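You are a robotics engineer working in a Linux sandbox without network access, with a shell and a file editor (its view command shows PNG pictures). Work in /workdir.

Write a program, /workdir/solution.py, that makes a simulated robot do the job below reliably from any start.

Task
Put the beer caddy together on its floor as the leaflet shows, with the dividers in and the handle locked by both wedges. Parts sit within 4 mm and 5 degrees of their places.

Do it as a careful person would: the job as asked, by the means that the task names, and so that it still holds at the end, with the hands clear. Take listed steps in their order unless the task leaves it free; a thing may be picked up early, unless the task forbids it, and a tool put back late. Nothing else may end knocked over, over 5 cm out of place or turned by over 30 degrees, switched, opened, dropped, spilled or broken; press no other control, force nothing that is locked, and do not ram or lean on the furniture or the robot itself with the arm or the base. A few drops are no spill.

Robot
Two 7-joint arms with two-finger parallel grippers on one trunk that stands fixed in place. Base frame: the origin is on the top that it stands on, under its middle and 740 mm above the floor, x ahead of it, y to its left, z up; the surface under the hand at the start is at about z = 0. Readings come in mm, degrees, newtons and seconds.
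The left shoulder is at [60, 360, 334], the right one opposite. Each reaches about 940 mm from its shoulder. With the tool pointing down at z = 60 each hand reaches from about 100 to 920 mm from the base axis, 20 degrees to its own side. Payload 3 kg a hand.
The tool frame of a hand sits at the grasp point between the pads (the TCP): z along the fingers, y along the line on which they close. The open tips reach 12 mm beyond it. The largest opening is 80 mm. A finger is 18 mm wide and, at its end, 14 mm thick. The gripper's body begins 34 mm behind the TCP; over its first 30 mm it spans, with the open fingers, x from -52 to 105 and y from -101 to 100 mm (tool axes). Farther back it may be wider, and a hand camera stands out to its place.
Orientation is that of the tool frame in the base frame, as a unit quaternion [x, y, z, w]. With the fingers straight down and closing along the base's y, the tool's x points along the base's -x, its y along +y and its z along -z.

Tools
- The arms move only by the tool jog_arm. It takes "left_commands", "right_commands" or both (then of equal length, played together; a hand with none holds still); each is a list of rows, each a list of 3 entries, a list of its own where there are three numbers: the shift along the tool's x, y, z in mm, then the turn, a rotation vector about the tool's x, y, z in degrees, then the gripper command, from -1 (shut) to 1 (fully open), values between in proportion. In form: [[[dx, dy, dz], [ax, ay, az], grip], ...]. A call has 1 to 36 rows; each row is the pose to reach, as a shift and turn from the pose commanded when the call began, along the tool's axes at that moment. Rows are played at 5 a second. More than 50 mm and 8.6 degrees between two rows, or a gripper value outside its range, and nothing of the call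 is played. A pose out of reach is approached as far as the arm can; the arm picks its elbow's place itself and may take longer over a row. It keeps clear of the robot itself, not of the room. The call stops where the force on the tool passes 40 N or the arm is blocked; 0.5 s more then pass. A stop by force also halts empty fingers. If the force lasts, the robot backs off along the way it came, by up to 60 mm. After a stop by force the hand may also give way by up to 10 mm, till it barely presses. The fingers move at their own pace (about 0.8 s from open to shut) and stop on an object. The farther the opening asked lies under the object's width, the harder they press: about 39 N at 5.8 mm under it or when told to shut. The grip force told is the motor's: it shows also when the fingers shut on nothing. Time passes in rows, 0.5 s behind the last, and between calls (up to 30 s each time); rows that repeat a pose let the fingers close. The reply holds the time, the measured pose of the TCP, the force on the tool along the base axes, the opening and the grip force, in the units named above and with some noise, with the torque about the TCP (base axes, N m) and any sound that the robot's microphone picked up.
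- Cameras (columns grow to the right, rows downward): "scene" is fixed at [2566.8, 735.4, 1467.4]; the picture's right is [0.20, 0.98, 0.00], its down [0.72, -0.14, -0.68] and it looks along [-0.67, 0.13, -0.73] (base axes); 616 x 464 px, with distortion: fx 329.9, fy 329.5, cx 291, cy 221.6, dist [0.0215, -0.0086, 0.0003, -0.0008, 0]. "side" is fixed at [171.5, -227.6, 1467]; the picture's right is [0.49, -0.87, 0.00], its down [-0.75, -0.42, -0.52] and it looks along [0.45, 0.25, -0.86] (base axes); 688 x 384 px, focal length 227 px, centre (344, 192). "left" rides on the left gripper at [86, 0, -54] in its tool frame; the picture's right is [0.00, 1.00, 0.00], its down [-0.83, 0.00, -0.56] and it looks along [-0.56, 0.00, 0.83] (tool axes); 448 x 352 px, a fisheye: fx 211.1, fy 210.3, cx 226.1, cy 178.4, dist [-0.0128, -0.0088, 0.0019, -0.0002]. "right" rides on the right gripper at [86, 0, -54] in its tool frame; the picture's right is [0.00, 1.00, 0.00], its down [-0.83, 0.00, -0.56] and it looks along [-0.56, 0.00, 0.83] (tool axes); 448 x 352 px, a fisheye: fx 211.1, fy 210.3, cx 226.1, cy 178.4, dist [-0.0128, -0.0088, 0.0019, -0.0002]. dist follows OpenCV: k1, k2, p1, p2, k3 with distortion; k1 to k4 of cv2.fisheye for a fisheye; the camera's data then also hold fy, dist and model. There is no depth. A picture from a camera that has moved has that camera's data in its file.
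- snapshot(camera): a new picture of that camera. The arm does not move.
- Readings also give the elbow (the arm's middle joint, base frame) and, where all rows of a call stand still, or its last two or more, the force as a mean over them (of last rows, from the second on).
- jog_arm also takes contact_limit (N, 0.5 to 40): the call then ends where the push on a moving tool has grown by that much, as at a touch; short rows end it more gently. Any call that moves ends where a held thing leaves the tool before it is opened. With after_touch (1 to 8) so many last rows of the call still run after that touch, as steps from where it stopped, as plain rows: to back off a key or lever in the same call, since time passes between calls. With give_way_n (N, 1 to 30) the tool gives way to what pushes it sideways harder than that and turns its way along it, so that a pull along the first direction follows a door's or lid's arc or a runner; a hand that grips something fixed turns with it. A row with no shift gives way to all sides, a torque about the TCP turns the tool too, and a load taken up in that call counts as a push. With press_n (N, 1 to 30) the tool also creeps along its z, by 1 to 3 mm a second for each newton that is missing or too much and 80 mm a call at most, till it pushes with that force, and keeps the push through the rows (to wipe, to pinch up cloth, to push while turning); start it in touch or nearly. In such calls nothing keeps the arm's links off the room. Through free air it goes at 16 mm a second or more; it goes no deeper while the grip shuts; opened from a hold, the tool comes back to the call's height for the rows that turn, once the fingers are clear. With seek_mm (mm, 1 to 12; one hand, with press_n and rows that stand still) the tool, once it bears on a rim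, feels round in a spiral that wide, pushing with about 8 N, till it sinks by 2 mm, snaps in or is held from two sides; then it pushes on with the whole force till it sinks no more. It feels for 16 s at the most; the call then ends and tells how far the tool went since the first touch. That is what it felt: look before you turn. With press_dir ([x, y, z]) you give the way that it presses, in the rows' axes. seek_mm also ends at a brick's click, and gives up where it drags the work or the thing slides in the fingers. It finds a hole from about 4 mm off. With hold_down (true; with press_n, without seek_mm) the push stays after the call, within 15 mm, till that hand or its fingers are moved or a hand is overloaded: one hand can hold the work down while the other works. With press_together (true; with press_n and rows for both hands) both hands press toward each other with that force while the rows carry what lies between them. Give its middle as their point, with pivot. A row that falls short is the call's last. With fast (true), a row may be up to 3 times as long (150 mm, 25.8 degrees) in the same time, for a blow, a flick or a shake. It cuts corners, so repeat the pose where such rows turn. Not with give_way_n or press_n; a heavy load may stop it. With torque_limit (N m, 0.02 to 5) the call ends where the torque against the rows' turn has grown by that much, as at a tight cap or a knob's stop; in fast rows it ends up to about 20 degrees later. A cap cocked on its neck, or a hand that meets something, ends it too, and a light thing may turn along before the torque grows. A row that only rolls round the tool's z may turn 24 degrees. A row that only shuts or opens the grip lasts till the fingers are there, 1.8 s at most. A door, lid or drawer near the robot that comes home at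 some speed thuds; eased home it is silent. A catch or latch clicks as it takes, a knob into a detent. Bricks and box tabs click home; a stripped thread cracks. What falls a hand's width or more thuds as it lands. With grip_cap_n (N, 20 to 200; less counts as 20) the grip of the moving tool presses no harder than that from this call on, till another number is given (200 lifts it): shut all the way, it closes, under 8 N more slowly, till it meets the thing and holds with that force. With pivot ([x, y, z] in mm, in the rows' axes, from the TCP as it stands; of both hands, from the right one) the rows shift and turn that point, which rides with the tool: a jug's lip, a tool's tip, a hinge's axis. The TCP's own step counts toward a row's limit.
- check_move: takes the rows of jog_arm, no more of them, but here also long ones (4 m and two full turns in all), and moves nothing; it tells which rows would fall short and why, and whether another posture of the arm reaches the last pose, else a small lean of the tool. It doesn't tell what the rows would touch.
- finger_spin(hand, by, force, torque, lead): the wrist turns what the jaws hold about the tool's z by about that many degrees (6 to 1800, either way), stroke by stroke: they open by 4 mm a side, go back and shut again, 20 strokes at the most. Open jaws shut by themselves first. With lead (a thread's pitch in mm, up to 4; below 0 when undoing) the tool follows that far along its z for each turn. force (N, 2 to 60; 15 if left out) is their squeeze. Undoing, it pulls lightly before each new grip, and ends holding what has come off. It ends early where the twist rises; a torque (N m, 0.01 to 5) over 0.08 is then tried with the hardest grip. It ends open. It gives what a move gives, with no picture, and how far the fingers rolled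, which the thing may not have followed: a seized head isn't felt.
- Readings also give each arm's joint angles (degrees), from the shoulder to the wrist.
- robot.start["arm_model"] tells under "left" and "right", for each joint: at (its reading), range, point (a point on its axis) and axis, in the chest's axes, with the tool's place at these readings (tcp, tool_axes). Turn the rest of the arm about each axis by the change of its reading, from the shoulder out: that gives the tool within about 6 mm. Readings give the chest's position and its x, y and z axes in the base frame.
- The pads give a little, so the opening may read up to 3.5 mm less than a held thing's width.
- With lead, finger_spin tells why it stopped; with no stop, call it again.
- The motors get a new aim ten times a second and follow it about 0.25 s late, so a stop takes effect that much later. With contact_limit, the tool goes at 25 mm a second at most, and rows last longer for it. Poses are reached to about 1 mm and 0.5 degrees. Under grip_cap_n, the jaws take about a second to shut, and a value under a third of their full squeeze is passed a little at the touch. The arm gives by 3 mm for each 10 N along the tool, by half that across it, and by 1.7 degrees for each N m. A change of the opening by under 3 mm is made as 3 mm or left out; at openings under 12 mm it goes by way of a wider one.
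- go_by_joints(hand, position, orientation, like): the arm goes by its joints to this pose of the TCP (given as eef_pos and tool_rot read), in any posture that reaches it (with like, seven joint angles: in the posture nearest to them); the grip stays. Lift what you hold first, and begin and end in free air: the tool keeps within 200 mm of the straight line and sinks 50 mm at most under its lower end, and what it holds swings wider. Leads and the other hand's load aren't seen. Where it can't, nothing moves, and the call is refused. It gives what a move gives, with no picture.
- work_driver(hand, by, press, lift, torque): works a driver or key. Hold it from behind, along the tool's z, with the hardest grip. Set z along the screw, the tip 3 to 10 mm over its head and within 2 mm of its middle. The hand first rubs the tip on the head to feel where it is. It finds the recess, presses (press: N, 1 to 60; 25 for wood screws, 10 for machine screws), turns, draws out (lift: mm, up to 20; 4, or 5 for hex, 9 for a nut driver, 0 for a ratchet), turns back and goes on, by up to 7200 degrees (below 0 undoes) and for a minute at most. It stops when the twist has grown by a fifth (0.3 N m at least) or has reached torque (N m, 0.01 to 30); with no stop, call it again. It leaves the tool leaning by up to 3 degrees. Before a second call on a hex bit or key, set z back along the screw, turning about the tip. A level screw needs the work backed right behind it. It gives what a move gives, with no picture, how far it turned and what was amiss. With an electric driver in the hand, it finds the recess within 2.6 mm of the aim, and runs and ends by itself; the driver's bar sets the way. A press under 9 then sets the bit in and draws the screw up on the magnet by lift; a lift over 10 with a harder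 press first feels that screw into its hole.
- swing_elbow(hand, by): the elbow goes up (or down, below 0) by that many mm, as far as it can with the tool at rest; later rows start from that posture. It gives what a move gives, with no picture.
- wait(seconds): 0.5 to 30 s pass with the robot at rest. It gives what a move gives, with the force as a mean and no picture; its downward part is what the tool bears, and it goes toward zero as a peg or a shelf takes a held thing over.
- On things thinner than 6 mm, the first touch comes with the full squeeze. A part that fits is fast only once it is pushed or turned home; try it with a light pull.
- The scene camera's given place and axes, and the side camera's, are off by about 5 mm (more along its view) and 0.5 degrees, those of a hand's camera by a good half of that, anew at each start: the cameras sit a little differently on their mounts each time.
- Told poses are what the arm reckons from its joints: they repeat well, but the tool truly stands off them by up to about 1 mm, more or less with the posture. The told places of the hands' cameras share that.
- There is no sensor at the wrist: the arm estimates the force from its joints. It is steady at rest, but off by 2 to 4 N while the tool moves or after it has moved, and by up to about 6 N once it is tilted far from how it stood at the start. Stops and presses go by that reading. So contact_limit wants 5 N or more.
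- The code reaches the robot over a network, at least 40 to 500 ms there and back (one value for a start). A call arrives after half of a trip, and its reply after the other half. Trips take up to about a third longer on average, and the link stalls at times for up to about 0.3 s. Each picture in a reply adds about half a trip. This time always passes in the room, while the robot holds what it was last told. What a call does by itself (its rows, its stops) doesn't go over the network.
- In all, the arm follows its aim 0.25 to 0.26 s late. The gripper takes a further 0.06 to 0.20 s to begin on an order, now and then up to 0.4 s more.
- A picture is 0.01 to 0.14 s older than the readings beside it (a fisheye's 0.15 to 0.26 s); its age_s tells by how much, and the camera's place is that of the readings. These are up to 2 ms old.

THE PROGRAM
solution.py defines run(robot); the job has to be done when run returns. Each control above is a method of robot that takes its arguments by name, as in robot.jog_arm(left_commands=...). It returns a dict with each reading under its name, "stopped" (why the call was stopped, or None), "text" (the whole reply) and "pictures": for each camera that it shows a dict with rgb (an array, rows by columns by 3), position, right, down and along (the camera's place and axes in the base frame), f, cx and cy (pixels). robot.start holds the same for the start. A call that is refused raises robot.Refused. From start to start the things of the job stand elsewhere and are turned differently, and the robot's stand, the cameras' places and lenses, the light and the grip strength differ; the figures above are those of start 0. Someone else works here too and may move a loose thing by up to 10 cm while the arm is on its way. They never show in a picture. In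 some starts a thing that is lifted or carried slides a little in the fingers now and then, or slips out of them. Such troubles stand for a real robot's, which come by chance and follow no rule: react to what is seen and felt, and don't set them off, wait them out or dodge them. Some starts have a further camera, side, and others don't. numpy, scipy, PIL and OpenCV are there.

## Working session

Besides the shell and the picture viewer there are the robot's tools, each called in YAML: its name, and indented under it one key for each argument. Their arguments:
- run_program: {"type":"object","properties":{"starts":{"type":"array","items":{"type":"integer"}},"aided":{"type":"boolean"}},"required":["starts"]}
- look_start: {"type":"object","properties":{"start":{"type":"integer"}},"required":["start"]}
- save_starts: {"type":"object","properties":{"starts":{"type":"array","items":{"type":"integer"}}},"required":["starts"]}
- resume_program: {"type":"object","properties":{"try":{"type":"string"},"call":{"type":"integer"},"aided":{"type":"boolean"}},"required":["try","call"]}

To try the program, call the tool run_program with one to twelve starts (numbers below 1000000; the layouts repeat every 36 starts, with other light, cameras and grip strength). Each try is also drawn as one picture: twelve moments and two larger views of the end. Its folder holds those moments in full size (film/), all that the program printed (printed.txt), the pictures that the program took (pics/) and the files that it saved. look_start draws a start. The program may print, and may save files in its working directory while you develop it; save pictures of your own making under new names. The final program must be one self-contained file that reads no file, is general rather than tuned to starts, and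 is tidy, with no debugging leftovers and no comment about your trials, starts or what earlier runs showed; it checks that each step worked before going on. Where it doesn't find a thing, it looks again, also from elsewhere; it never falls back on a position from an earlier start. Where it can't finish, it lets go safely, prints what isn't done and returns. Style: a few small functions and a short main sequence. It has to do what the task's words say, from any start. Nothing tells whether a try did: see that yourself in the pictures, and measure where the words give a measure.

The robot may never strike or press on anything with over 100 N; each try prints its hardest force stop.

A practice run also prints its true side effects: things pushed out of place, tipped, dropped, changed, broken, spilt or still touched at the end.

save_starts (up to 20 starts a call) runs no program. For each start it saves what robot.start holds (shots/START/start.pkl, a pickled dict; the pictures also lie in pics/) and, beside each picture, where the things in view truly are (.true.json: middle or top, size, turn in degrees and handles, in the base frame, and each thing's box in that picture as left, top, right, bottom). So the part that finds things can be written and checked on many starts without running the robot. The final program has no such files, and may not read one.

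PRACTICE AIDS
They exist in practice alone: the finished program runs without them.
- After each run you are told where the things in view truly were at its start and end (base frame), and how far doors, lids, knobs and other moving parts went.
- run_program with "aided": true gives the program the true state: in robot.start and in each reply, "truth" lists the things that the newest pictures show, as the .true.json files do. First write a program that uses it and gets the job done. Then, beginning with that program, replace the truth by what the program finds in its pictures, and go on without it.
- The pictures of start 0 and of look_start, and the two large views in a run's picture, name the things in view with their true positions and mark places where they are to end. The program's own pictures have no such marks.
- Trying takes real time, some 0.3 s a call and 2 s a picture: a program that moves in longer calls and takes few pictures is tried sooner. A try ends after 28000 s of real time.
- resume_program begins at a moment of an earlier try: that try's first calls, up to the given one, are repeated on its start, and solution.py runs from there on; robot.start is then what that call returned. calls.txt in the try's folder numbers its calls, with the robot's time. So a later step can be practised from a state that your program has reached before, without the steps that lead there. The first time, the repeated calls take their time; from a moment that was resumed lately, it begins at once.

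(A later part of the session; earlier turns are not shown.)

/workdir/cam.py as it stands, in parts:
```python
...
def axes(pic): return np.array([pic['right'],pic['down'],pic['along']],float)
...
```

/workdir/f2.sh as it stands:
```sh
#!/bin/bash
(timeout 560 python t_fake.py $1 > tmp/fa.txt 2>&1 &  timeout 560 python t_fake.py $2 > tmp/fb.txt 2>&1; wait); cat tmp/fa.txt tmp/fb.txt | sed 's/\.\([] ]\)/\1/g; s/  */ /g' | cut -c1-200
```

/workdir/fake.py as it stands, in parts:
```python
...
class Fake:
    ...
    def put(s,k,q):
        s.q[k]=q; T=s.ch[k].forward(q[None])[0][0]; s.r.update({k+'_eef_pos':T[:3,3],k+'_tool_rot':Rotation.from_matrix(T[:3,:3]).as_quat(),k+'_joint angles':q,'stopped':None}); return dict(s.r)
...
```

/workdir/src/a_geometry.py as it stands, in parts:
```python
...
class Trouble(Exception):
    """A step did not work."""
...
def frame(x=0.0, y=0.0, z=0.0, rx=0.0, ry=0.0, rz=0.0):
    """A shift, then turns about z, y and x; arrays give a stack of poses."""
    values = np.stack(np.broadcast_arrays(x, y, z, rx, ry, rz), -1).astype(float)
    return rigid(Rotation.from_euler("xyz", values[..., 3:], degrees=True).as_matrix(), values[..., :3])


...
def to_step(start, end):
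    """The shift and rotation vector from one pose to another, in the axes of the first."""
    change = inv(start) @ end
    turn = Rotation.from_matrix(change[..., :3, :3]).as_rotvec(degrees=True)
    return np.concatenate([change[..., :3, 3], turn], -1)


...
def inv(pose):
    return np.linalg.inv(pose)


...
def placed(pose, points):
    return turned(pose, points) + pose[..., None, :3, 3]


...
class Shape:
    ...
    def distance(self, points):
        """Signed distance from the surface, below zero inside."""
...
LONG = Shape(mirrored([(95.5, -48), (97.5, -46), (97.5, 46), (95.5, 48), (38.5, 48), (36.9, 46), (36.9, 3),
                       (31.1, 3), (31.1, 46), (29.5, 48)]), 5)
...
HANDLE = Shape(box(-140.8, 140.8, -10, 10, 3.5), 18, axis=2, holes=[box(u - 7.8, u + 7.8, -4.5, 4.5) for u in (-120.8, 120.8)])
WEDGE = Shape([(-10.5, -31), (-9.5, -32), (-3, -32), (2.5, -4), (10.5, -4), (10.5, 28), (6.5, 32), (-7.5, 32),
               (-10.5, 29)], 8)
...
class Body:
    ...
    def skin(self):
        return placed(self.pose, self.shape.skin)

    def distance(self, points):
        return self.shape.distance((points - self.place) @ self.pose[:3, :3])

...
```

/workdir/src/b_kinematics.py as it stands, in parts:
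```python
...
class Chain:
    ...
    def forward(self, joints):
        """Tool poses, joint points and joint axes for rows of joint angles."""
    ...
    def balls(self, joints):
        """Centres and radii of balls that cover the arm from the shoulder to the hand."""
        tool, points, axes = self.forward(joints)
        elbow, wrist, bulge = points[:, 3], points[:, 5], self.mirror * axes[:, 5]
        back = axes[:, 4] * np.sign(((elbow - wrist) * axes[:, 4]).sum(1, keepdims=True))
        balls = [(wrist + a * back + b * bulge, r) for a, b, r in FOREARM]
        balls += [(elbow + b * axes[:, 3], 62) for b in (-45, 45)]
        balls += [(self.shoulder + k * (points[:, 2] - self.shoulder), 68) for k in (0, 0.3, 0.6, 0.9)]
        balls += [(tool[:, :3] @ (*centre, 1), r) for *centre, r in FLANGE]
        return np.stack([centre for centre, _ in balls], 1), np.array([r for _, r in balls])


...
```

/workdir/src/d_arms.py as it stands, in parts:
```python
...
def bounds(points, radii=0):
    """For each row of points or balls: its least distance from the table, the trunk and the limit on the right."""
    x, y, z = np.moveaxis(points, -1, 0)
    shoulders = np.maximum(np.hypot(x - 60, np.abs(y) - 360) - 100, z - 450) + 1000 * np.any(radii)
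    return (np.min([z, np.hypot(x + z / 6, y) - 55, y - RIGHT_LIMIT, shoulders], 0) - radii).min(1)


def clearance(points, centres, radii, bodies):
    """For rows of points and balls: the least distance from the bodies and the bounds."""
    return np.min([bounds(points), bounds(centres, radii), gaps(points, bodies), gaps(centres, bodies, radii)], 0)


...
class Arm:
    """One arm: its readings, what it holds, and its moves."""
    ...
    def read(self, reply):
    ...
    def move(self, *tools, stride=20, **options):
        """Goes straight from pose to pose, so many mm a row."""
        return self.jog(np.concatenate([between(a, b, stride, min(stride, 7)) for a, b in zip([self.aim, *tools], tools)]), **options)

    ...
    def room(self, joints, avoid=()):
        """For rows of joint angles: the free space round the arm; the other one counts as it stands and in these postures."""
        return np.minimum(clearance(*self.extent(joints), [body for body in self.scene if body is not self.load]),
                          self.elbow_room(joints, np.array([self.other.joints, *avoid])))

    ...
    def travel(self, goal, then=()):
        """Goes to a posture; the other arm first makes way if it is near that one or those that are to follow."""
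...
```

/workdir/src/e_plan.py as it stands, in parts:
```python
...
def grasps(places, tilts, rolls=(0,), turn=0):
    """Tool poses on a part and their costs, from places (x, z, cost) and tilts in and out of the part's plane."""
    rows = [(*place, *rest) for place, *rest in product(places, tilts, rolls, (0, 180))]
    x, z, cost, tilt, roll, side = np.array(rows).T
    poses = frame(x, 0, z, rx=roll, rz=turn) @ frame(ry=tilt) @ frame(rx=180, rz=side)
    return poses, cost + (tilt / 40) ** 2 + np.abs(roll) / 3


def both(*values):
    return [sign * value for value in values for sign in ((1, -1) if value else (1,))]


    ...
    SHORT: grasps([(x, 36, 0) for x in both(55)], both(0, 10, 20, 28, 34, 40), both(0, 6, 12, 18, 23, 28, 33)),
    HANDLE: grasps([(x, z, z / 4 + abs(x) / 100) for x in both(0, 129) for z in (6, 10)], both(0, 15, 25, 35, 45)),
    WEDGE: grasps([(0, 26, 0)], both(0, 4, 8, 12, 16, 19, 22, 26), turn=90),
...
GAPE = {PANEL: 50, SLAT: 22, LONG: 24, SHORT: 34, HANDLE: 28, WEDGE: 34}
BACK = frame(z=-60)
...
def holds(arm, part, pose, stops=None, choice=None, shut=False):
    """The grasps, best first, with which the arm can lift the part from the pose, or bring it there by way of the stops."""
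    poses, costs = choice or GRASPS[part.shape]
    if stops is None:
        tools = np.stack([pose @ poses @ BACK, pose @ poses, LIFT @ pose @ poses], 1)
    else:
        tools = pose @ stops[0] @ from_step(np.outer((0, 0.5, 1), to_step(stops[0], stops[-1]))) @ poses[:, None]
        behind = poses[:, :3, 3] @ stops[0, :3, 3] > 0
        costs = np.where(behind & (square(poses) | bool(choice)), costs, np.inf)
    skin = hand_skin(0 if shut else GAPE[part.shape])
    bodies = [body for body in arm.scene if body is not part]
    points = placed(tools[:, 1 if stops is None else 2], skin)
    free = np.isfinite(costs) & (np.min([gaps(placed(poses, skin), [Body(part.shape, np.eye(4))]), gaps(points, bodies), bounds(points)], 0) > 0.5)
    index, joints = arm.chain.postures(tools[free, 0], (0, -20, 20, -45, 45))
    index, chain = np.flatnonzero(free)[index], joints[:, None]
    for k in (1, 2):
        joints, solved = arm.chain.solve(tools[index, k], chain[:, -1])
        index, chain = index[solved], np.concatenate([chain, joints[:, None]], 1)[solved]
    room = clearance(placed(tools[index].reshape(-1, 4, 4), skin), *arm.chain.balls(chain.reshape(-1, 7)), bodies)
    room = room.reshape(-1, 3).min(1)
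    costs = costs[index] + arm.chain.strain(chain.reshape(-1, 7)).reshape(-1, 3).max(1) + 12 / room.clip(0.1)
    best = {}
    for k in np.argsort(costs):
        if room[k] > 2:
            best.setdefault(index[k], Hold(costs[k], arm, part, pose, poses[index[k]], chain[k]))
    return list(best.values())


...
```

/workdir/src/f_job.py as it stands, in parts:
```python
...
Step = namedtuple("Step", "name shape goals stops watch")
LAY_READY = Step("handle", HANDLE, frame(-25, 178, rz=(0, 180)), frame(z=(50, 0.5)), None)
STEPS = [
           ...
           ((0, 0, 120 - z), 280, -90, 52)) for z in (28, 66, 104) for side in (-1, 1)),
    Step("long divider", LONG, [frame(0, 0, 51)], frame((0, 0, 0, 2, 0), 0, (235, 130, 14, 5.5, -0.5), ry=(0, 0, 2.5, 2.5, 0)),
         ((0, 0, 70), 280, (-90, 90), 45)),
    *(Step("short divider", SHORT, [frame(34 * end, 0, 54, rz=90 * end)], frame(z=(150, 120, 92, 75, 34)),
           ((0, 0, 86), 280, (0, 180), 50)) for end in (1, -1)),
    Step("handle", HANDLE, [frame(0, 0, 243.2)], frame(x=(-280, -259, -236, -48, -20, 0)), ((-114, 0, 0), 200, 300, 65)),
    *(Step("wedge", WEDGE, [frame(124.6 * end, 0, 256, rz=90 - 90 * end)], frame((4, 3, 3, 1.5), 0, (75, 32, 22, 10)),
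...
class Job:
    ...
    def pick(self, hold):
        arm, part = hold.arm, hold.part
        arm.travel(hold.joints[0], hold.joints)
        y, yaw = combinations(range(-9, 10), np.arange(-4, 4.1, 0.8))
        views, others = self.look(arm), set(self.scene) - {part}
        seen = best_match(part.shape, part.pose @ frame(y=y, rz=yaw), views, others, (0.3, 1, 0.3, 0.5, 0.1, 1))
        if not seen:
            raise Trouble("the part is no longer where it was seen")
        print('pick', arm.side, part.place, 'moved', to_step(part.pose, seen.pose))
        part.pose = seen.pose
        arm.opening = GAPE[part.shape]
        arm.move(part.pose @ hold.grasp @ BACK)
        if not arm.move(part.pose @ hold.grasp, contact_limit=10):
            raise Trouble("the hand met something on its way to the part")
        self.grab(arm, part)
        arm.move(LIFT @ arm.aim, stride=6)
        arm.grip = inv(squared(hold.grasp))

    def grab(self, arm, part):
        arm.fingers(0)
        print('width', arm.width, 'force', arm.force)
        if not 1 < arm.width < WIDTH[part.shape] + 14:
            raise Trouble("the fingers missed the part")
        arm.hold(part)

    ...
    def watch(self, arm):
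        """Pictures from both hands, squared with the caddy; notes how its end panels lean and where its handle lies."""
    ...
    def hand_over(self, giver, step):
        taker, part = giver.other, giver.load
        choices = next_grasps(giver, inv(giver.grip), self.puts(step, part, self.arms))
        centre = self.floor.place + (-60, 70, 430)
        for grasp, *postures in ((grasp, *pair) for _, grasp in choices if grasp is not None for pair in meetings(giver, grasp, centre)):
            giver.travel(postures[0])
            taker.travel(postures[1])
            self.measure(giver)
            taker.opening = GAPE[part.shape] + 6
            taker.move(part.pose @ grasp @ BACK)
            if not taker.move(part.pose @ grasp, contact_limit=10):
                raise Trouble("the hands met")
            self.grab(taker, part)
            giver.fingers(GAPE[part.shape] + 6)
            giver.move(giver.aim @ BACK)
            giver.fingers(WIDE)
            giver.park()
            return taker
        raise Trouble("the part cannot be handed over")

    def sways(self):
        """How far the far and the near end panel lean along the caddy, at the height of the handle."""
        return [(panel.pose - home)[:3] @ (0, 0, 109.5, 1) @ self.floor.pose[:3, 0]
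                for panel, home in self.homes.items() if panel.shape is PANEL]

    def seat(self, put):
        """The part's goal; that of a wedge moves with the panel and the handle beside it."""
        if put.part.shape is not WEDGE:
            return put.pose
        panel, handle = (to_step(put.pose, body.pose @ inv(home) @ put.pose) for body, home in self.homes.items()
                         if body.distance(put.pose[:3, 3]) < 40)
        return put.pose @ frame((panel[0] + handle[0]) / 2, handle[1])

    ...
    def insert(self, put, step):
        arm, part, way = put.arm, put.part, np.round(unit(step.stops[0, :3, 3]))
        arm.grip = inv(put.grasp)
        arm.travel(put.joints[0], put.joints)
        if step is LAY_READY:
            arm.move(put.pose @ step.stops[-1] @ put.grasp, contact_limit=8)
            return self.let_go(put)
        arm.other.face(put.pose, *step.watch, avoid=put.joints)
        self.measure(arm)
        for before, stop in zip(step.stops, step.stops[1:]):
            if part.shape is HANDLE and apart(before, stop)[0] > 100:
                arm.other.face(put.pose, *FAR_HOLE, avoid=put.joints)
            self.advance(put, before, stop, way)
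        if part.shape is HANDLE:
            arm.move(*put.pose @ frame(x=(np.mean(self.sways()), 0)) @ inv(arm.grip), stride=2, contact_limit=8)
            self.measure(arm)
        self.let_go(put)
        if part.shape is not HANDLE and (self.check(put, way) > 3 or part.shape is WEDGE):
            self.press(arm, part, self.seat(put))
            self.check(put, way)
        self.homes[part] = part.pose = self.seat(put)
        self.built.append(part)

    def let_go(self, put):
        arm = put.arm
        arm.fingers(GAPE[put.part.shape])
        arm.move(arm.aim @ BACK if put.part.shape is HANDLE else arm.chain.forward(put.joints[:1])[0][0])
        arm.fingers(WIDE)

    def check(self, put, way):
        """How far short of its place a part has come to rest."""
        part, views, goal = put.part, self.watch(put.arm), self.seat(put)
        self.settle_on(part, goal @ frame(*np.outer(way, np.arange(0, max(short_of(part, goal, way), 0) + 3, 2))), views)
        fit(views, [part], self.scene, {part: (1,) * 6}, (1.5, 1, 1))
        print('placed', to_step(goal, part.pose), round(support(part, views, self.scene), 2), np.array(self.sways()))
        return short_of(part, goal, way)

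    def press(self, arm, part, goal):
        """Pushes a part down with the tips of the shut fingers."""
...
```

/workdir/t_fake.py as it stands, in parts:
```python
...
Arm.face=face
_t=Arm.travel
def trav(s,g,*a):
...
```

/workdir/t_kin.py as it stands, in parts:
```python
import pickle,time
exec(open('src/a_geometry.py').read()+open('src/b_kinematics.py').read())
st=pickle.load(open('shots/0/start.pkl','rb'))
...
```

```bash
cd /workdir; python - <<'EOF'
p='src/d_arms.py'; s=open(p).read()
s=s.replace("shoulders = np.maximum(np.hypot(x - 60, np.abs(y) - 360) - 100, z - 450) + 1000 * np.any(radii)","shoulders = np.maximum(np.hypot(x - 60, np.minimum(np.abs(y) - 290, 0)) - 65, z - 450) + 1000 * np.any(radii)")
open(p,'w').write(s)
p='src/b_kinematics.py'; s=open(p).read()
s=s.replace("        balls += [(self.shoulder + k * (points[:, 2] - self.shoulder), 68) for k in (0, 0.3, 0.6, 0.9)]","        balls += [(self.shoulder + b * axes[:, 1], 60) for b in (-70, 0, 70)]\n        balls += [(self.shoulder + k * (points[:, 2] - self.shoulder), 68) for k in (0.3, 0.6, 0.9)]")
open(p,'w').write(s)
p='src/e_plan.py'; s=open(p).read()
s=s.replace("for x in both(0, 129) for z in (6, 10)]","for x in both(20, 107, 129) for z in (6, 10)]")
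s=s.replace("room = clearance(placed(tools[index].reshape(-1, 4, 4), skin),","room = clearance(placed(tools[index].reshape(-1, 4, 4), skin[skin[:, 2] < -20]),")
open(p,'w').write(s)
p='src/f_job.py'; s=open(p).read()
s=s.replace('''    Step("long divider", LONG, [frame(0, 0, 51)], frame((0, 0, 0, 2, 0), 0, (235, 130, 14, 5.5, -0.5), ry=(0, 0, 2.5, 2.5, 0)),
         ((0, 0, 70), 280, (-90, 90), 45)),''','''    Step("long divider", LONG, frame(0, 0, 51, rz=(0, 180)),
         frame((0, 0, 0, 2, 0), (70, 0, 0, 0, 0), (255, 130, 14, 5.5, -0.5), ry=(0, 0, 2.5, 2.5, 0)), ((0, 0, 70), 280, -90, 45)),''')
s=s.replace("frame(x=(-280, -259, -236, -48, -20, 0))","frame((-268, -260, -236, -48, -21), 0, (40, 0, 0, 0, 0))")
s=s.replace("frame(-25, 178, rz=(0, 180))","frame(-45, 182, rz=(0, 180))")
a=s.index("        if part.shape is HANDLE:\n            arm.move(*put"); b=s.index("    def let_go")
s=s[:a]+'''        self.let_go(put)
        if part.shape is not HANDLE and (self.check(put, way) > 3 or part.shape is WEDGE):
            self.press(arm, part, self.seat(put))
            self.check(put, way)
        self.homes[part] = put.pose
        part.pose = self.seat(put)
        self.built.append(part)
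        if part.shape in (HANDLE, WEDGE):
            self.centre_handle(arm)

    def centre_handle(self, arm):
        """Slides the handle to the middle in such a way that it draws the end panels upright."""
        handle = next(body for body in self.built if body.shape is HANDLE)
        home = self.homes[handle]
        for _ in range(4):
            self.watch(arm)
            off = to_step(home, handle.pose)[0]
            print('centre', to_step(home, handle.pose), np.array(self.sways()))
            if np.abs([off, *self.sways()]).max() < 2.2:
                return
            hold = holds(arm, handle, handle.pose, choice=grasps([(x, 6, 0) for x in both(20)], both(0, 15)))[0]
            arm.travel(hold.joints[0], hold.joints)
            self.grab(arm, handle, hold.grasp)
            arm.load, middle = None, home @ frame(x=-off) @ inv(home) @ arm.aim
            arm.move(middle, stride=2, contact_limit=8)
            self.watch(arm)
            print('  held', to_step(home, handle.pose), np.array(self.sways()))
            arm.move(home @ frame(x=max(self.sways(), key=abs)) @ inv(home) @ middle, middle, stride=2, contact_limit=8)
            self.let_go(hold)
        raise Trouble("the handle does not stay in the middle")

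'''+s[b:]
s=s.replace('''        arm.opening = GAPE[part.shape]
        arm.move(part.pose @ hold.grasp @ BACK)
        if not arm.move(part.pose @ hold.grasp, contact_limit=10):
            raise Trouble("the hand met something on its way to the part")
        self.grab(arm, part)
''','''        self.grab(arm, part, hold.grasp)
''')
s=s.replace('''            taker.opening = GAPE[part.shape] + 6
            taker.move(part.pose @ grasp @ BACK)
            if not taker.move(part.pose @ grasp, contact_limit=10):
                raise Trouble("the hands met")
            self.grab(taker, part)
''','''            self.grab(taker, part, grasp)
''')
s=s.replace('''    def grab(self, arm, part):
''','''    def grab(self, arm, part, grasp):
        arm.opening = GAPE[part.shape]
        arm.move(part.pose @ grasp @ BACK)
        if not arm.move(part.pose @ grasp, contact_limit=10):
            raise Trouble("the hand met something on its way to the part")
''')
s=s.replace("if body.distance(put.pose[:3, 3]) < 40)","if body.shape is not WEDGE and body.distance(put.pose[:3, 3]) < 40)")
open(p,'w').write(s)
s=open('t_fake.py').read()
s=s.replace("_t=Arm.travel","""_r=Arm.route
def route(s,g,m=25):
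    r=_r(s,g,m)
    if not len(r) and m==25: Q=np.array([s.joints,g]); print('\\n   noroute',s.side,s.room(Q),Q.round().tolist(),s.chain.forward(Q)[0][:,:3,3].round().tolist())
    return r
Arm.route=route
_t=Arm.travel""",1)
open('t_fake.py','w').write(s)
EOF
NOSLAT=1 ./f2.sh 18 26
```

```text
===== 18
-1 handle pick [ 553 -117] l c6.0 u107 lean[-0 -0] cam[-1 0] | put l c0.4 u107 lean[0 0] cam[1 0] | 4s robot 27
0 end panel pick [ 850 -400] r c0.8 u8 lean[-10 -0] cam[-1 0] | put r c0.3 u8 lean[ -0 -10] cam[-0 -1] | eye 288 az115 sl50 | 1s robot 59
1 end panel pick [ 270 -400] r c1.7 u8 lean[20 -0] cam[-1 0] | put r c0.4 u8 lean[ 0 -20] cam[-0 1] | eye 288 az65 sl50 | 1s robot 91
8 long divider pick [ 225 -220] l c8.9 u-52 lean[ 0 -8] cam[ 0 -1] | put l c3.7 u-52 lean[ 8 -0] cam[1 0] | eye 336 az-130 sl45 | 12s robot 130
9 short divider pick [ 875 -230] r c4.7 u55 lean[ -5 -28] cam[ 0 -1] | put r c0.7 u-55 lean[ -0 -28] cam[-0 -1] | eye 280 az90 sl50 | 6s robot 169
10 short divider pick [ 921 -230] r c13.3 u55 lean[-23 -34] cam[-0 1] | put r c0.8 u-55 lean[-0 34] cam[ 0 -1] | eye 420 az70 sl65 | 4s robot 209
11 handle pick [515 -83] l c6.8 u20 lean[-0 0] cam[1 0] | put l c0.4 u-20 lean[0 0] cam[-1 0] | eye 300 az-40 sl65 | TROUBLE the right arm cannot get there

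 TROUBLE the right arm cannot get there ['carry', 'ins', 'insert', 'face', 'face', 'reach']
8s robot 239
12 wedge pick [ 390 -385] r c1.8 u0 lean[-0 -8] cam[0 1] | put r c0.4 u0 lean[-0 -8] cam[0 1] | eye 228 az120 sl80 | 2s robot 285
13 wedgeTROUBLE no wedge can be gripped

 TROUBLE again ['<lambda>', '<genexpr>']
0s robot 287
===== 26
-1 handle pick [580 -73] l c6.1 u107 lean[0 0] cam[ 1 -0] | put l c0.4 u107 lean[-0 0] cam[-1 0] | 4s robot 29
0 end panel pick [ 850 -350] r c0.7 u8 lean[-10 -0] cam[-1 0] | put r c0.3 u8 lean[ -0 -10] cam[-0 -1] | eye 288 az115 sl50 | 1s robot 61
1 end panel pick [ 270 -350] l c0.5 u8 lean[-0 -0] cam[-1 0] | put l c0.2 u8 lean[-0 0] cam[-0 1] | 
 noroute right [45 36.92] [[0.0, -40.0, 0.0, 105.0, 0.0, 60.0, -85.0], [123.0, 34.0, -76.0, 132.0, 8.0, 56.0, 114.0]] [[453.0, -360.0, 819.0], [419.0, -61.0, 178.0]]

 noroute right [45 50] [[0.0, -40.0, 0.0, 105.0, 0.0, 60.0, -85.0], [-32.0, -23.0, 85.0, 148.0, -10.0, 43.0, 114.0]] [[453.0, -360.0, 819.0], [369.0, -84.0, 178.0]]
eye 360 az-35 sl65 | 12s robot 91
8 long divider pick [ 225 -170] l c6.3 u-18 lean[0 8] cam[ 0 -1] | put l c2.5 u18 lean[ 8 -0] cam[-1 0] | eye 336 az-90 sl45 | 10s robot 130
9 short divider pick [ 875 -180] r c4.7 u55 lean[ -6 -20] cam[-0 1] | put r c0.8 u-55 lean[ -0 -20] cam[0 1] | eye 280 az90 sl50 | 5s robot 170
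10 short divider pick [ 921 -180] r c13.3 u55 lean[-23 -34] cam[-0 1] | put r c0.8 u-55 lean[-0 34] cam[ 0 -1] | eye 420 az70 sl65 | 4s robot 207
11 handle pick [515 -33] l c6.8 u20 lean[-0 0] cam[1 0] | put l c0.4 u-20 lean[0 0] cam[-1 0] | eye 300 az-40 sl65 | eye 200 az-80 sl65 | 6s robot 246
12 wedge pick [ 390 -335] l c1.1 u0 lean[-0 -4] cam[0 1] | put l c0.3 u0 lean[-0 -4] cam[0 1] | eye 285 az-120 sl65 | 2s robot 285
13 wedge pick [ 730 -335] r c2.1 u0 lean[ -0 -16] cam[0 1] | put r c0.4 u-0 lean[ -0 -16] cam[-0 1] | eye 228 az80 sl80 | 2s robot 331
```

```bash
cd /workdir && ls && wc -l src/*.py && cat src/a_geometry.py src/b_kinematics.py
```

```text
build.py
cam.py
dev.py
f2.sh
fake.py
lg.py
lib0.py
mont.py
p.sh
pics
runs
shots
solution.py
src
start0
t_b.py
t_b2.py
t_b3.py
t_ba.py
t_c.py
t_cl.py
t_col.py
t_diag.py
t_fake.py
t_fit.py
t_h.py
t_kin.py
t_leaf.py
t_m.py
t_m2.py
t_me.py
t_pk.py
t_plan.py
t_pole.py
t_r.py
t_r2.py
t_ref.py
t_search.py
t_sh.py
t_show.py
t_sl.py
t_st.py
t_v.py
t_views.py
t_w.py
tmp
tr.py
tr2.py
  232 src/a_geometry.py
   83 src/b_kinematics.py
  258 src/c_vision.py
  229 src/d_arms.py
  120 src/e_plan.py
  343 src/f_job.py
   47 src/x_dev.py
   49 src/x_test1.py
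 1361 total
"""Builds the slotted beer caddy with two arms, in the order of its leaflet.

Parts are found and measured by fitting their outlines to the hand cameras' pictures.
One hand carries a part while the other one watches it go in. Units are mm and degrees.
"""
from collections import namedtuple
from functools import cache, cached_property
from itertools import product

import cv2
import numpy as np
from scipy.ndimage import distance_transform_edt, gaussian_filter, gaussian_filter1d
from scipy.sparse.csgraph import dijkstra
from scipy.spatial.distance import cdist
from scipy.spatial.transform import Rotation


class Trouble(Exception):
    """A step did not work."""


# ---------------------------------------------------------------- poses (4 x 4 matrices)

def frame(x=0.0, y=0.0, z=0.0, rx=0.0, ry=0.0, rz=0.0):
    """A shift, then turns about z, y and x; arrays give a stack of poses."""
    values = np.stack(np.broadcast_arrays(x, y, z, rx, ry, rz), -1).astype(float)
    return rigid(Rotation.from_euler("xyz", values[..., 3:], degrees=True).as_matrix(), values[..., :3])


def rigid(axes, place):
    pose = np.zeros(np.shape(place)[:-1] + (4, 4))
    pose[..., :3, :3], pose[..., :3, 3], pose[..., 3, 3] = axes, place, 1
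    return pose


def from_step(step):
    """The pose for a shift and a rotation vector."""
    step = np.array(step, float)
    return rigid(Rotation.from_rotvec(step[..., 3:], degrees=True).as_matrix(), step[..., :3])


def to_step(start, end):
    """The shift and rotation vector from one pose to another, in the axes of the first."""
    change = inv(start) @ end
    turn = Rotation.from_matrix(change[..., :3, :3]).as_rotvec(degrees=True)
    return np.concatenate([change[..., :3, 3], turn], -1)


def apart(start, end):
    """The distance and the angle between poses."""
    step = to_step(start, end)
    return norm(step[..., :3]), norm(step[..., 3:])


def between(start, end, mm, degrees):
    """Poses on the straight way to end, at most that far from each other."""
    distance, angle = apart(start, end)
    count = int(max(1, np.ceil(distance / mm), np.ceil(angle / degrees)))
    return start @ from_step(np.arange(1, count + 1)[:, None] / count * to_step(start, end))


def combinations(*values):
    """Every combination of the values, as one array for each."""
    return np.array(list(product(*values))).T


def inv(pose):
    return np.linalg.inv(pose)


def norm(vectors):
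    return np.linalg.norm(vectors, axis=-1)


def unit(vectors):
    return vectors / (norm(vectors)[..., None] + 1e-12)


def turned(pose, vectors):
    return vectors @ np.swapaxes(pose[..., :3, :3], -1, -2)


def placed(pose, points):
    return turned(pose, points) + pose[..., None, :3, 3]


# ---------------------------------------------------------------- shapes

class Shape:
    """A board: a counter-clockwise outline, drawn out along one axis, with holes and grooves."""
    CELL, RIM, GROOVE, EASED = 0.25, 12, 6, 0.22

    def __init__(self, outline, thickness, axis=1, holes=(), grooves=()):
        self.outline, self.half = np.array(outline, float), thickness / 2
        self.holes = [np.array(hole, float)[::-1] for hole in holes]
        self.grooves = [np.array(groove, float)[::-1] for groove in grooves]
        self.axes = np.eye(3)[[k for k in range(3) if k != axis] + [axis]]
        self.low = np.r_[self.outline.min(0), -self.half] @ self.axes
        self.high = np.r_[self.outline.max(0), self.half] @ self.axes
        self.corner = self.outline.min(0) - self.RIM
        self.solid_map = self.distance_map([self.outline] + self.holes)
        self.groove_map = self.distance_map(self.grooves) if grooves else None
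        self.points, self.along, self.face, self.side, self.across = self.edge_samples()
        self.core = self.points - 4 * self.side - 2 * self.face
        self.skin = self.skin_samples()
        self.twins = np.array([turn for turn in frame(rx=[0, 0, 180, 180], rz=[0, 180, 0, 180]) if self.alike(turn)])

    def alike(self, turn):
        return self.distance(placed(turn, self.points)).max() < 1

    def distance_map(self, polygons):
        size = ((np.ptp(self.outline, axis=0) + 2 * self.RIM) / self.CELL).astype(int)
        mask = np.zeros(size[::-1], np.uint8)
        cv2.fillPoly(mask, [np.round((p - self.corner) / self.CELL).astype(np.int32) for p in polygons], 1)
        outside, inside = (cv2.distanceTransform(m, cv2.DIST_L2, 5) for m in (1 - mask, mask))
        return (outside - np.maximum(inside - 1, 0)) * self.CELL

    def distance(self, points):
        """Signed distance from the surface, below zero inside."""
        local = points @ self.axes.T
        cell = (local[..., :2] - self.corner) / self.CELL
        within = np.clip(cell, 0, np.array(self.solid_map.shape[::-1]) - 1)
        column, row = np.moveaxis(np.round(within).astype(int), -1, 0)
        flat = self.solid_map[row, column] + norm(cell - within) * self.CELL
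        deep = np.abs(local[..., 2]) - self.half
        distance = np.where((flat > 0) & (deep > 0), np.hypot(flat, deep), np.maximum(flat, deep))
        if self.groove_map is None:
            return distance
        return np.maximum(distance, np.minimum(-self.groove_map[row, column], local[..., 2] - self.half + self.GROOVE))

    def edge_samples(self):
        """Points on the convex edges: direction, both faces' normals and the way across the narrow face."""
        rings = [(p, (1, -1), 2 * self.half) for p in [self.outline] + self.holes]
        rings += [(p, (1,), self.GROOVE) for p in self.grooves]
        up, rows = np.array([0, 0, 1.0]), []
        for polygon, signs, depth in rings:
            corners = np.c_[polygon, np.zeros(len(polygon))]
            for before, a, b in zip(np.roll(corners, 1, 0), corners, np.roll(corners, -1, 0)):
                along, last = unit(b - a), unit(a - before)
                out, count = np.cross(along, up), int(round(norm(b - a) ** 0.8 / 2.2 - 0.6))
                for k, sign in product(range(count), signs):
                    point = a + (b - a) * (k + 0.75) / (count + 0.5) + sign * self.half * up
                    rows.append((point, along, sign * up, out, -sign * depth * up))
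                if np.cross(last, along)[2] > 0.6 and len(signs) == 2:
                    rows += [(a + k * (self.half - 2) * up, up, np.cross(last, up), out, 0 * up) for k in (-0.6, -0.2, 0.2, 0.6)]
        rows = np.array(rows) @ self.axes
        rows[:, 0] -= self.EASED * (rows[:, 2] + rows[:, 3])
        real = self.distance(rows[:, 0] - 0.5 * (rows[:, 2] + rows[:, 3])) < 0
        return rows[real].transpose(1, 0, 2)

    def skin_samples(self):
        """Points all over the surface, about 11 mm apart."""
        rim = np.concatenate([np.linspace(a, b, int(norm(b - a) / 11) + 1, endpoint=False)
                              for a, b in zip(self.outline, np.roll(self.outline, -1, 0))])
        grid = combinations(*map(np.arange, self.outline.min(0), self.outline.max(0), (16, 16))).T
        grid = grid[self.distance(grid @ self.axes[:2]) < -2]
        layers = [(rim, level) for level in np.linspace(-self.half, self.half, int(self.half / 6.5) + 2)]
        layers += [(grid, -self.half), (grid, self.half)]
        return np.concatenate([flat @ self.axes[:2] + level * self.axes[2] for flat, level in layers])


def box(u0, u1, v0, v1, bevel=0.0):
    if not bevel:
        return [(u0, v0), (u1, v0), (u1, v1), (u0, v1)]
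    return [(u0, v0 + bevel), (u0 + bevel, v0), (u1 - bevel, v0), (u1, v0 + bevel),
            (u1, v1 - bevel), (u1 - bevel, v1), (u0 + bevel, v1), (u0, v1 - bevel)]


def mirrored(half):
    """A whole outline from its right half, listed from the bottom up."""
    return list(half) + [(-u, v) for u, v in half[::-1]]


FLOOR = Shape(box(-128, 128, -83, 83), 18, axis=2, grooves=[box(-97.9, 97.9, -2.9, 2.9)],
              holes=[box(u - 6.4, u + 6.4, v - 15.4, v + 15.4) for u in (-108, 108) for v in (-36, 36)])
PANEL = Shape([(-83, -125), (-51, -125), (-51, -140), (-49, -142), (-23, -142), (-21, -140), (-21, -125),
               (21, -125), (21, -140), (23, -142), (49, -142), (51, -140), (51, -125), (83, -125),
               (83, -10), (79.8, 20), (66.5, 68), (56.5, 93), (43.2, 116.5), (30.5, 129.5), (10, 141), (2, 142),
               (-7, 141), (-25.5, 130), (-31, 122), (-33.5, 104), (-32, 97), (-26, 87), (-14, 77), (5, 72), (9, 67),
               (12.3, 55), (11.3, 45), (4, 35.5), (-7, 24), (-39, 8.2), (-78, -5.8), (-83, -9)], 12,
              holes=[box(-10.5, 10.5, 100, 119)], grooves=[box(u - 5, u + 5, -150, 150) for u in (-71.5, 71.5)])
SLAT = Shape(mirrored([(79.5, -14), (86.5, -19), (105, -19), (107.3, -16.5),
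                       (107.3, 16.5), (105, 19), (86.5, 19), (79.5, 14)]), 9)
LONG = Shape(mirrored([(95.5, -48), (97.5, -46), (97.5, 46), (95.5, 48), (38.5, 48), (36.9, 46), (36.9, 3),
                       (31.1, 3), (31.1, 46), (29.5, 48)]), 5)
SHORT = Shape(mirrored([(2.9, 0), (2.9, -43), (4.5, -45), (64, -45), (66, -43), (66, 43), (64, 45)]), 5)
HANDLE = Shape(box(-140.8, 140.8, -10, 10, 3.5), 18, axis=2, holes=[box(u - 7.8, u + 7.8, -4.5, 4.5) for u in (-120.8, 120.8)])
WEDGE = Shape([(-10.5, -31), (-9.5, -32), (-3, -32), (2.5, -4), (10.5, -4), (10.5, 28), (6.5, 32), (-7.5, 32),
               (-10.5, 29)], 8)
LEAFLET = Shape(box(-210, 210, -148.5, 148.5), 3)
LEAFLET.core = np.array([(153, 0, 40), (70, 0, 45), (-35, 0, 40), (-150, 0, 45), (-55, 0, -90), (-153, 0, -85)])

FINGER = Shape([(0, -8), (10, -22), (10, -36), (27, -36), (27, -20), (15, 0), (14, 12), (0, 12)], 20, axis=0)
PALM = Shape([(-31, -108), (31, -108), (26, -70), (21, -40), (17, -34), (-17, -34), (-21, -40), (-26, -70)], 204)
BLOCK = Shape(box(-53, -20, -84, -42), 38)
WRIST = Shape(box(-50, 50, -250, -108), 100)
CAMERA = Shape([(30, -98), (92, -85), (111, -67), (98, -48), (79, -58), (76, -70), (30, -88)], 26)


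class Body:
    """A shape at a pose in the base frame."""

    def __init__(self, shape, pose):
        self.shape, self.pose = shape, pose

    @property
    def place(self):
        return self.pose[:3, 3]

    @property
    def skin(self):
        return placed(self.pose, self.shape.skin)

    def distance(self, points):
        return self.shape.distance((points - self.place) @ self.pose[:3, :3])

    def hides(self, eye, points, margin):
        """Which of the points cannot be seen from the eye because of this body."""
        start = (points - self.place) @ self.pose[:3, :3]
        way = (eye - points) @ self.pose[:3, :3] + 1e-9
        a, b = (self.shape.low - margin - start) / way, (self.shape.high + margin - start) / way
        enter, leave = np.minimum(a, b).max(1).clip(0), np.maximum(a, b).min(1).clip(None, 1)
        hidden = enter < leave
        steps = np.linspace(enter[hidden], leave[hidden], 22)[1:-1, :, None]
        hidden[hidden] = (self.shape.distance(start[hidden] + steps * way[hidden]) < margin).any(0)
        return hidden


def hand_bodies(tool, opening):
    fingers = [Body(FINGER, tool @ frame(rz=turn) @ frame(y=opening / 2)) for turn in (0, 180)]
    return fingers + [Body(shape, tool) for shape in (PALM, BLOCK, CAMERA)]


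# ---------------------------------------------------------------- kinematics

class Chain:
    """One arm's joints, from the model that the robot tells."""

    def __init__(self, start, side):
        model = start["arm_model"][side]
        chest = rigid(np.array(start["chest axes"]).T, start["chest position"])
        self.at = np.array(model["at"])
        self.low, self.high = np.array(model["range"]).T
        self.points = placed(chest, np.array(model["point"]))
        self.axes = unit(turned(chest, np.array(model["axis"])))
        axes = Rotation.from_matrix(np.array(model["tool_axes"]).T).as_matrix()
        self.tool = chest @ rigid(axes, model["tcp"])
        self.shoulder, self.mirror = self.points[0], np.sign(self.axes[0, 2])
        self.low[3] = STRETCHED

    def forward(self, joints):
        """Tool poses, joint points and joint axes for rows of joint angles."""
        pose, points, axes = np.tile(np.eye(4), (len(joints), 1, 1)), [], []
        for point, axis, change in zip(self.points, self.axes, (joints - self.at).T):
            points.append(pose[:, :3, :3] @ point + pose[:, :3, 3])
            axes.append(pose[:, :3, :3] @ axis)
            turn = Rotation.from_rotvec(change[:, None] * axis, degrees=True).as_matrix()
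            pose = pose @ rigid(turn, point - turn @ point)
        return pose @ self.tool, np.stack(points, 1), np.stack(axes, 1)

    def solve(self, tools, seeds, spare=5):
        """Joint angles near the seeds that give the tool poses, and where that worked."""
        joints = np.array(np.broadcast_to(seeds, (len(tools), 7)), float)
        open_rows = np.arange(len(tools))
        for _ in range(40):
            tool, points, axes = self.forward(joints[open_rows])
            turn = Rotation.from_matrix(tools[open_rows, :3, :3] @ tool[:, :3, :3].transpose(0, 2, 1)).as_rotvec()
            error = np.c_[(tools[open_rows, :3, 3] - tool[:, :3, 3]) / 300, turn]
            rates = np.concatenate([np.cross(axes, tool[:, None, :3, 3] - points) / 300, axes], 2)
            rates *= np.where(self.spare(joints[open_rows]) > spare + 0.01, 1, 0.2)[..., None]
            gain = np.linalg.solve(rates.transpose(0, 2, 1) @ rates + 5e-4 * np.eye(6), error[..., None])
            step = np.degrees(rates @ gain)[..., 0]
            step *= np.minimum(1, 25 / (np.abs(step).max(1, keepdims=True) + 1e-9))
            joints[open_rows] = np.clip(joints[open_rows] + step, self.low + spare, self.high - spare)
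            open_rows = open_rows[norm(error) > 1e-3]
            if not len(open_rows):
                break
        return joints, ~np.isin(np.arange(len(tools)), open_rows)

    def spare(self, joints):
        return np.minimum(joints - self.low, self.high - joints)

    def postures(self, tools, swings=(0,)):
        """Elbow-up postures for the tool poses: the poses' numbers and the joint angles."""
        wrist = tools[:, :3, 3] - 207 * tools[:, :3, 2] - self.shoulder
        heading = np.degrees(np.arctan2(wrist[:, 1], wrist[:, 0]))
        index, swing, roll = np.reshape(np.meshgrid(np.arange(len(tools)), swings, (-140, 40)), (3, -1))
        seeds = np.tile([0.0, 15, 0, 100, 0, 70, 0], (len(index), 1))
        seeds[:, 0], seeds[:, 2], seeds[:, 6] = self.mirror * (heading[index] + swing), -self.mirror * swing, roll
        joints, solved = self.solve(tools[index], seeds)
        return index[solved], joints[solved]

    def strain(self, joints):
        """How awkward postures are: near the joints' ends or with a twisted arm."""
        return (np.clip(1 - self.spare(joints) / 30, 0, 1) ** 2).sum(1) + ((joints[:, [2, 4]] / 120) ** 2).sum(1)

    def balls(self, joints):
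        """Centres and radii of balls that cover the arm from the shoulder to the hand."""
        tool, points, axes = self.forward(joints)
        elbow, wrist, bulge = points[:, 3], points[:, 5], self.mirror * axes[:, 5]
        back = axes[:, 4] * np.sign(((elbow - wrist) * axes[:, 4]).sum(1, keepdims=True))
        balls = [(wrist + a * back + b * bulge, r) for a, b, r in FOREARM]
        balls += [(elbow + b * axes[:, 3], 62) for b in (-45, 45)]
        balls += [(self.shoulder + b * axes[:, 1], 60) for b in (-70, 0, 70)]
        balls += [(self.shoulder + k * (points[:, 2] - self.shoulder), 68) for k in (0.3, 0.6, 0.9)]
        balls += [(tool[:, :3] @ (*centre, 1), r) for *centre, r in FLANGE]
        return np.stack([centre for centre, _ in balls], 1), np.array([r for _, r in balls])


STRETCHED = 30
FOREARM = [(0, -14, 52), (0, 20, 52), (0, 52, 53), (0, 80, 53), (45, 70, 52), (90, 58, 52), (140, 40, 54),
           (190, 15, 56), (250, 0, 58), (320, 0, 58), (384, 0, 58)]
FLANGE = [(0, 0, -h, 46) for h in (128, 155, 185, 215, 250)] + [(0, y, -124, 27) for y in (-68, 68)]

SWEEP = np.array([12, 12, 10, 8, 5, 6, 3])
```

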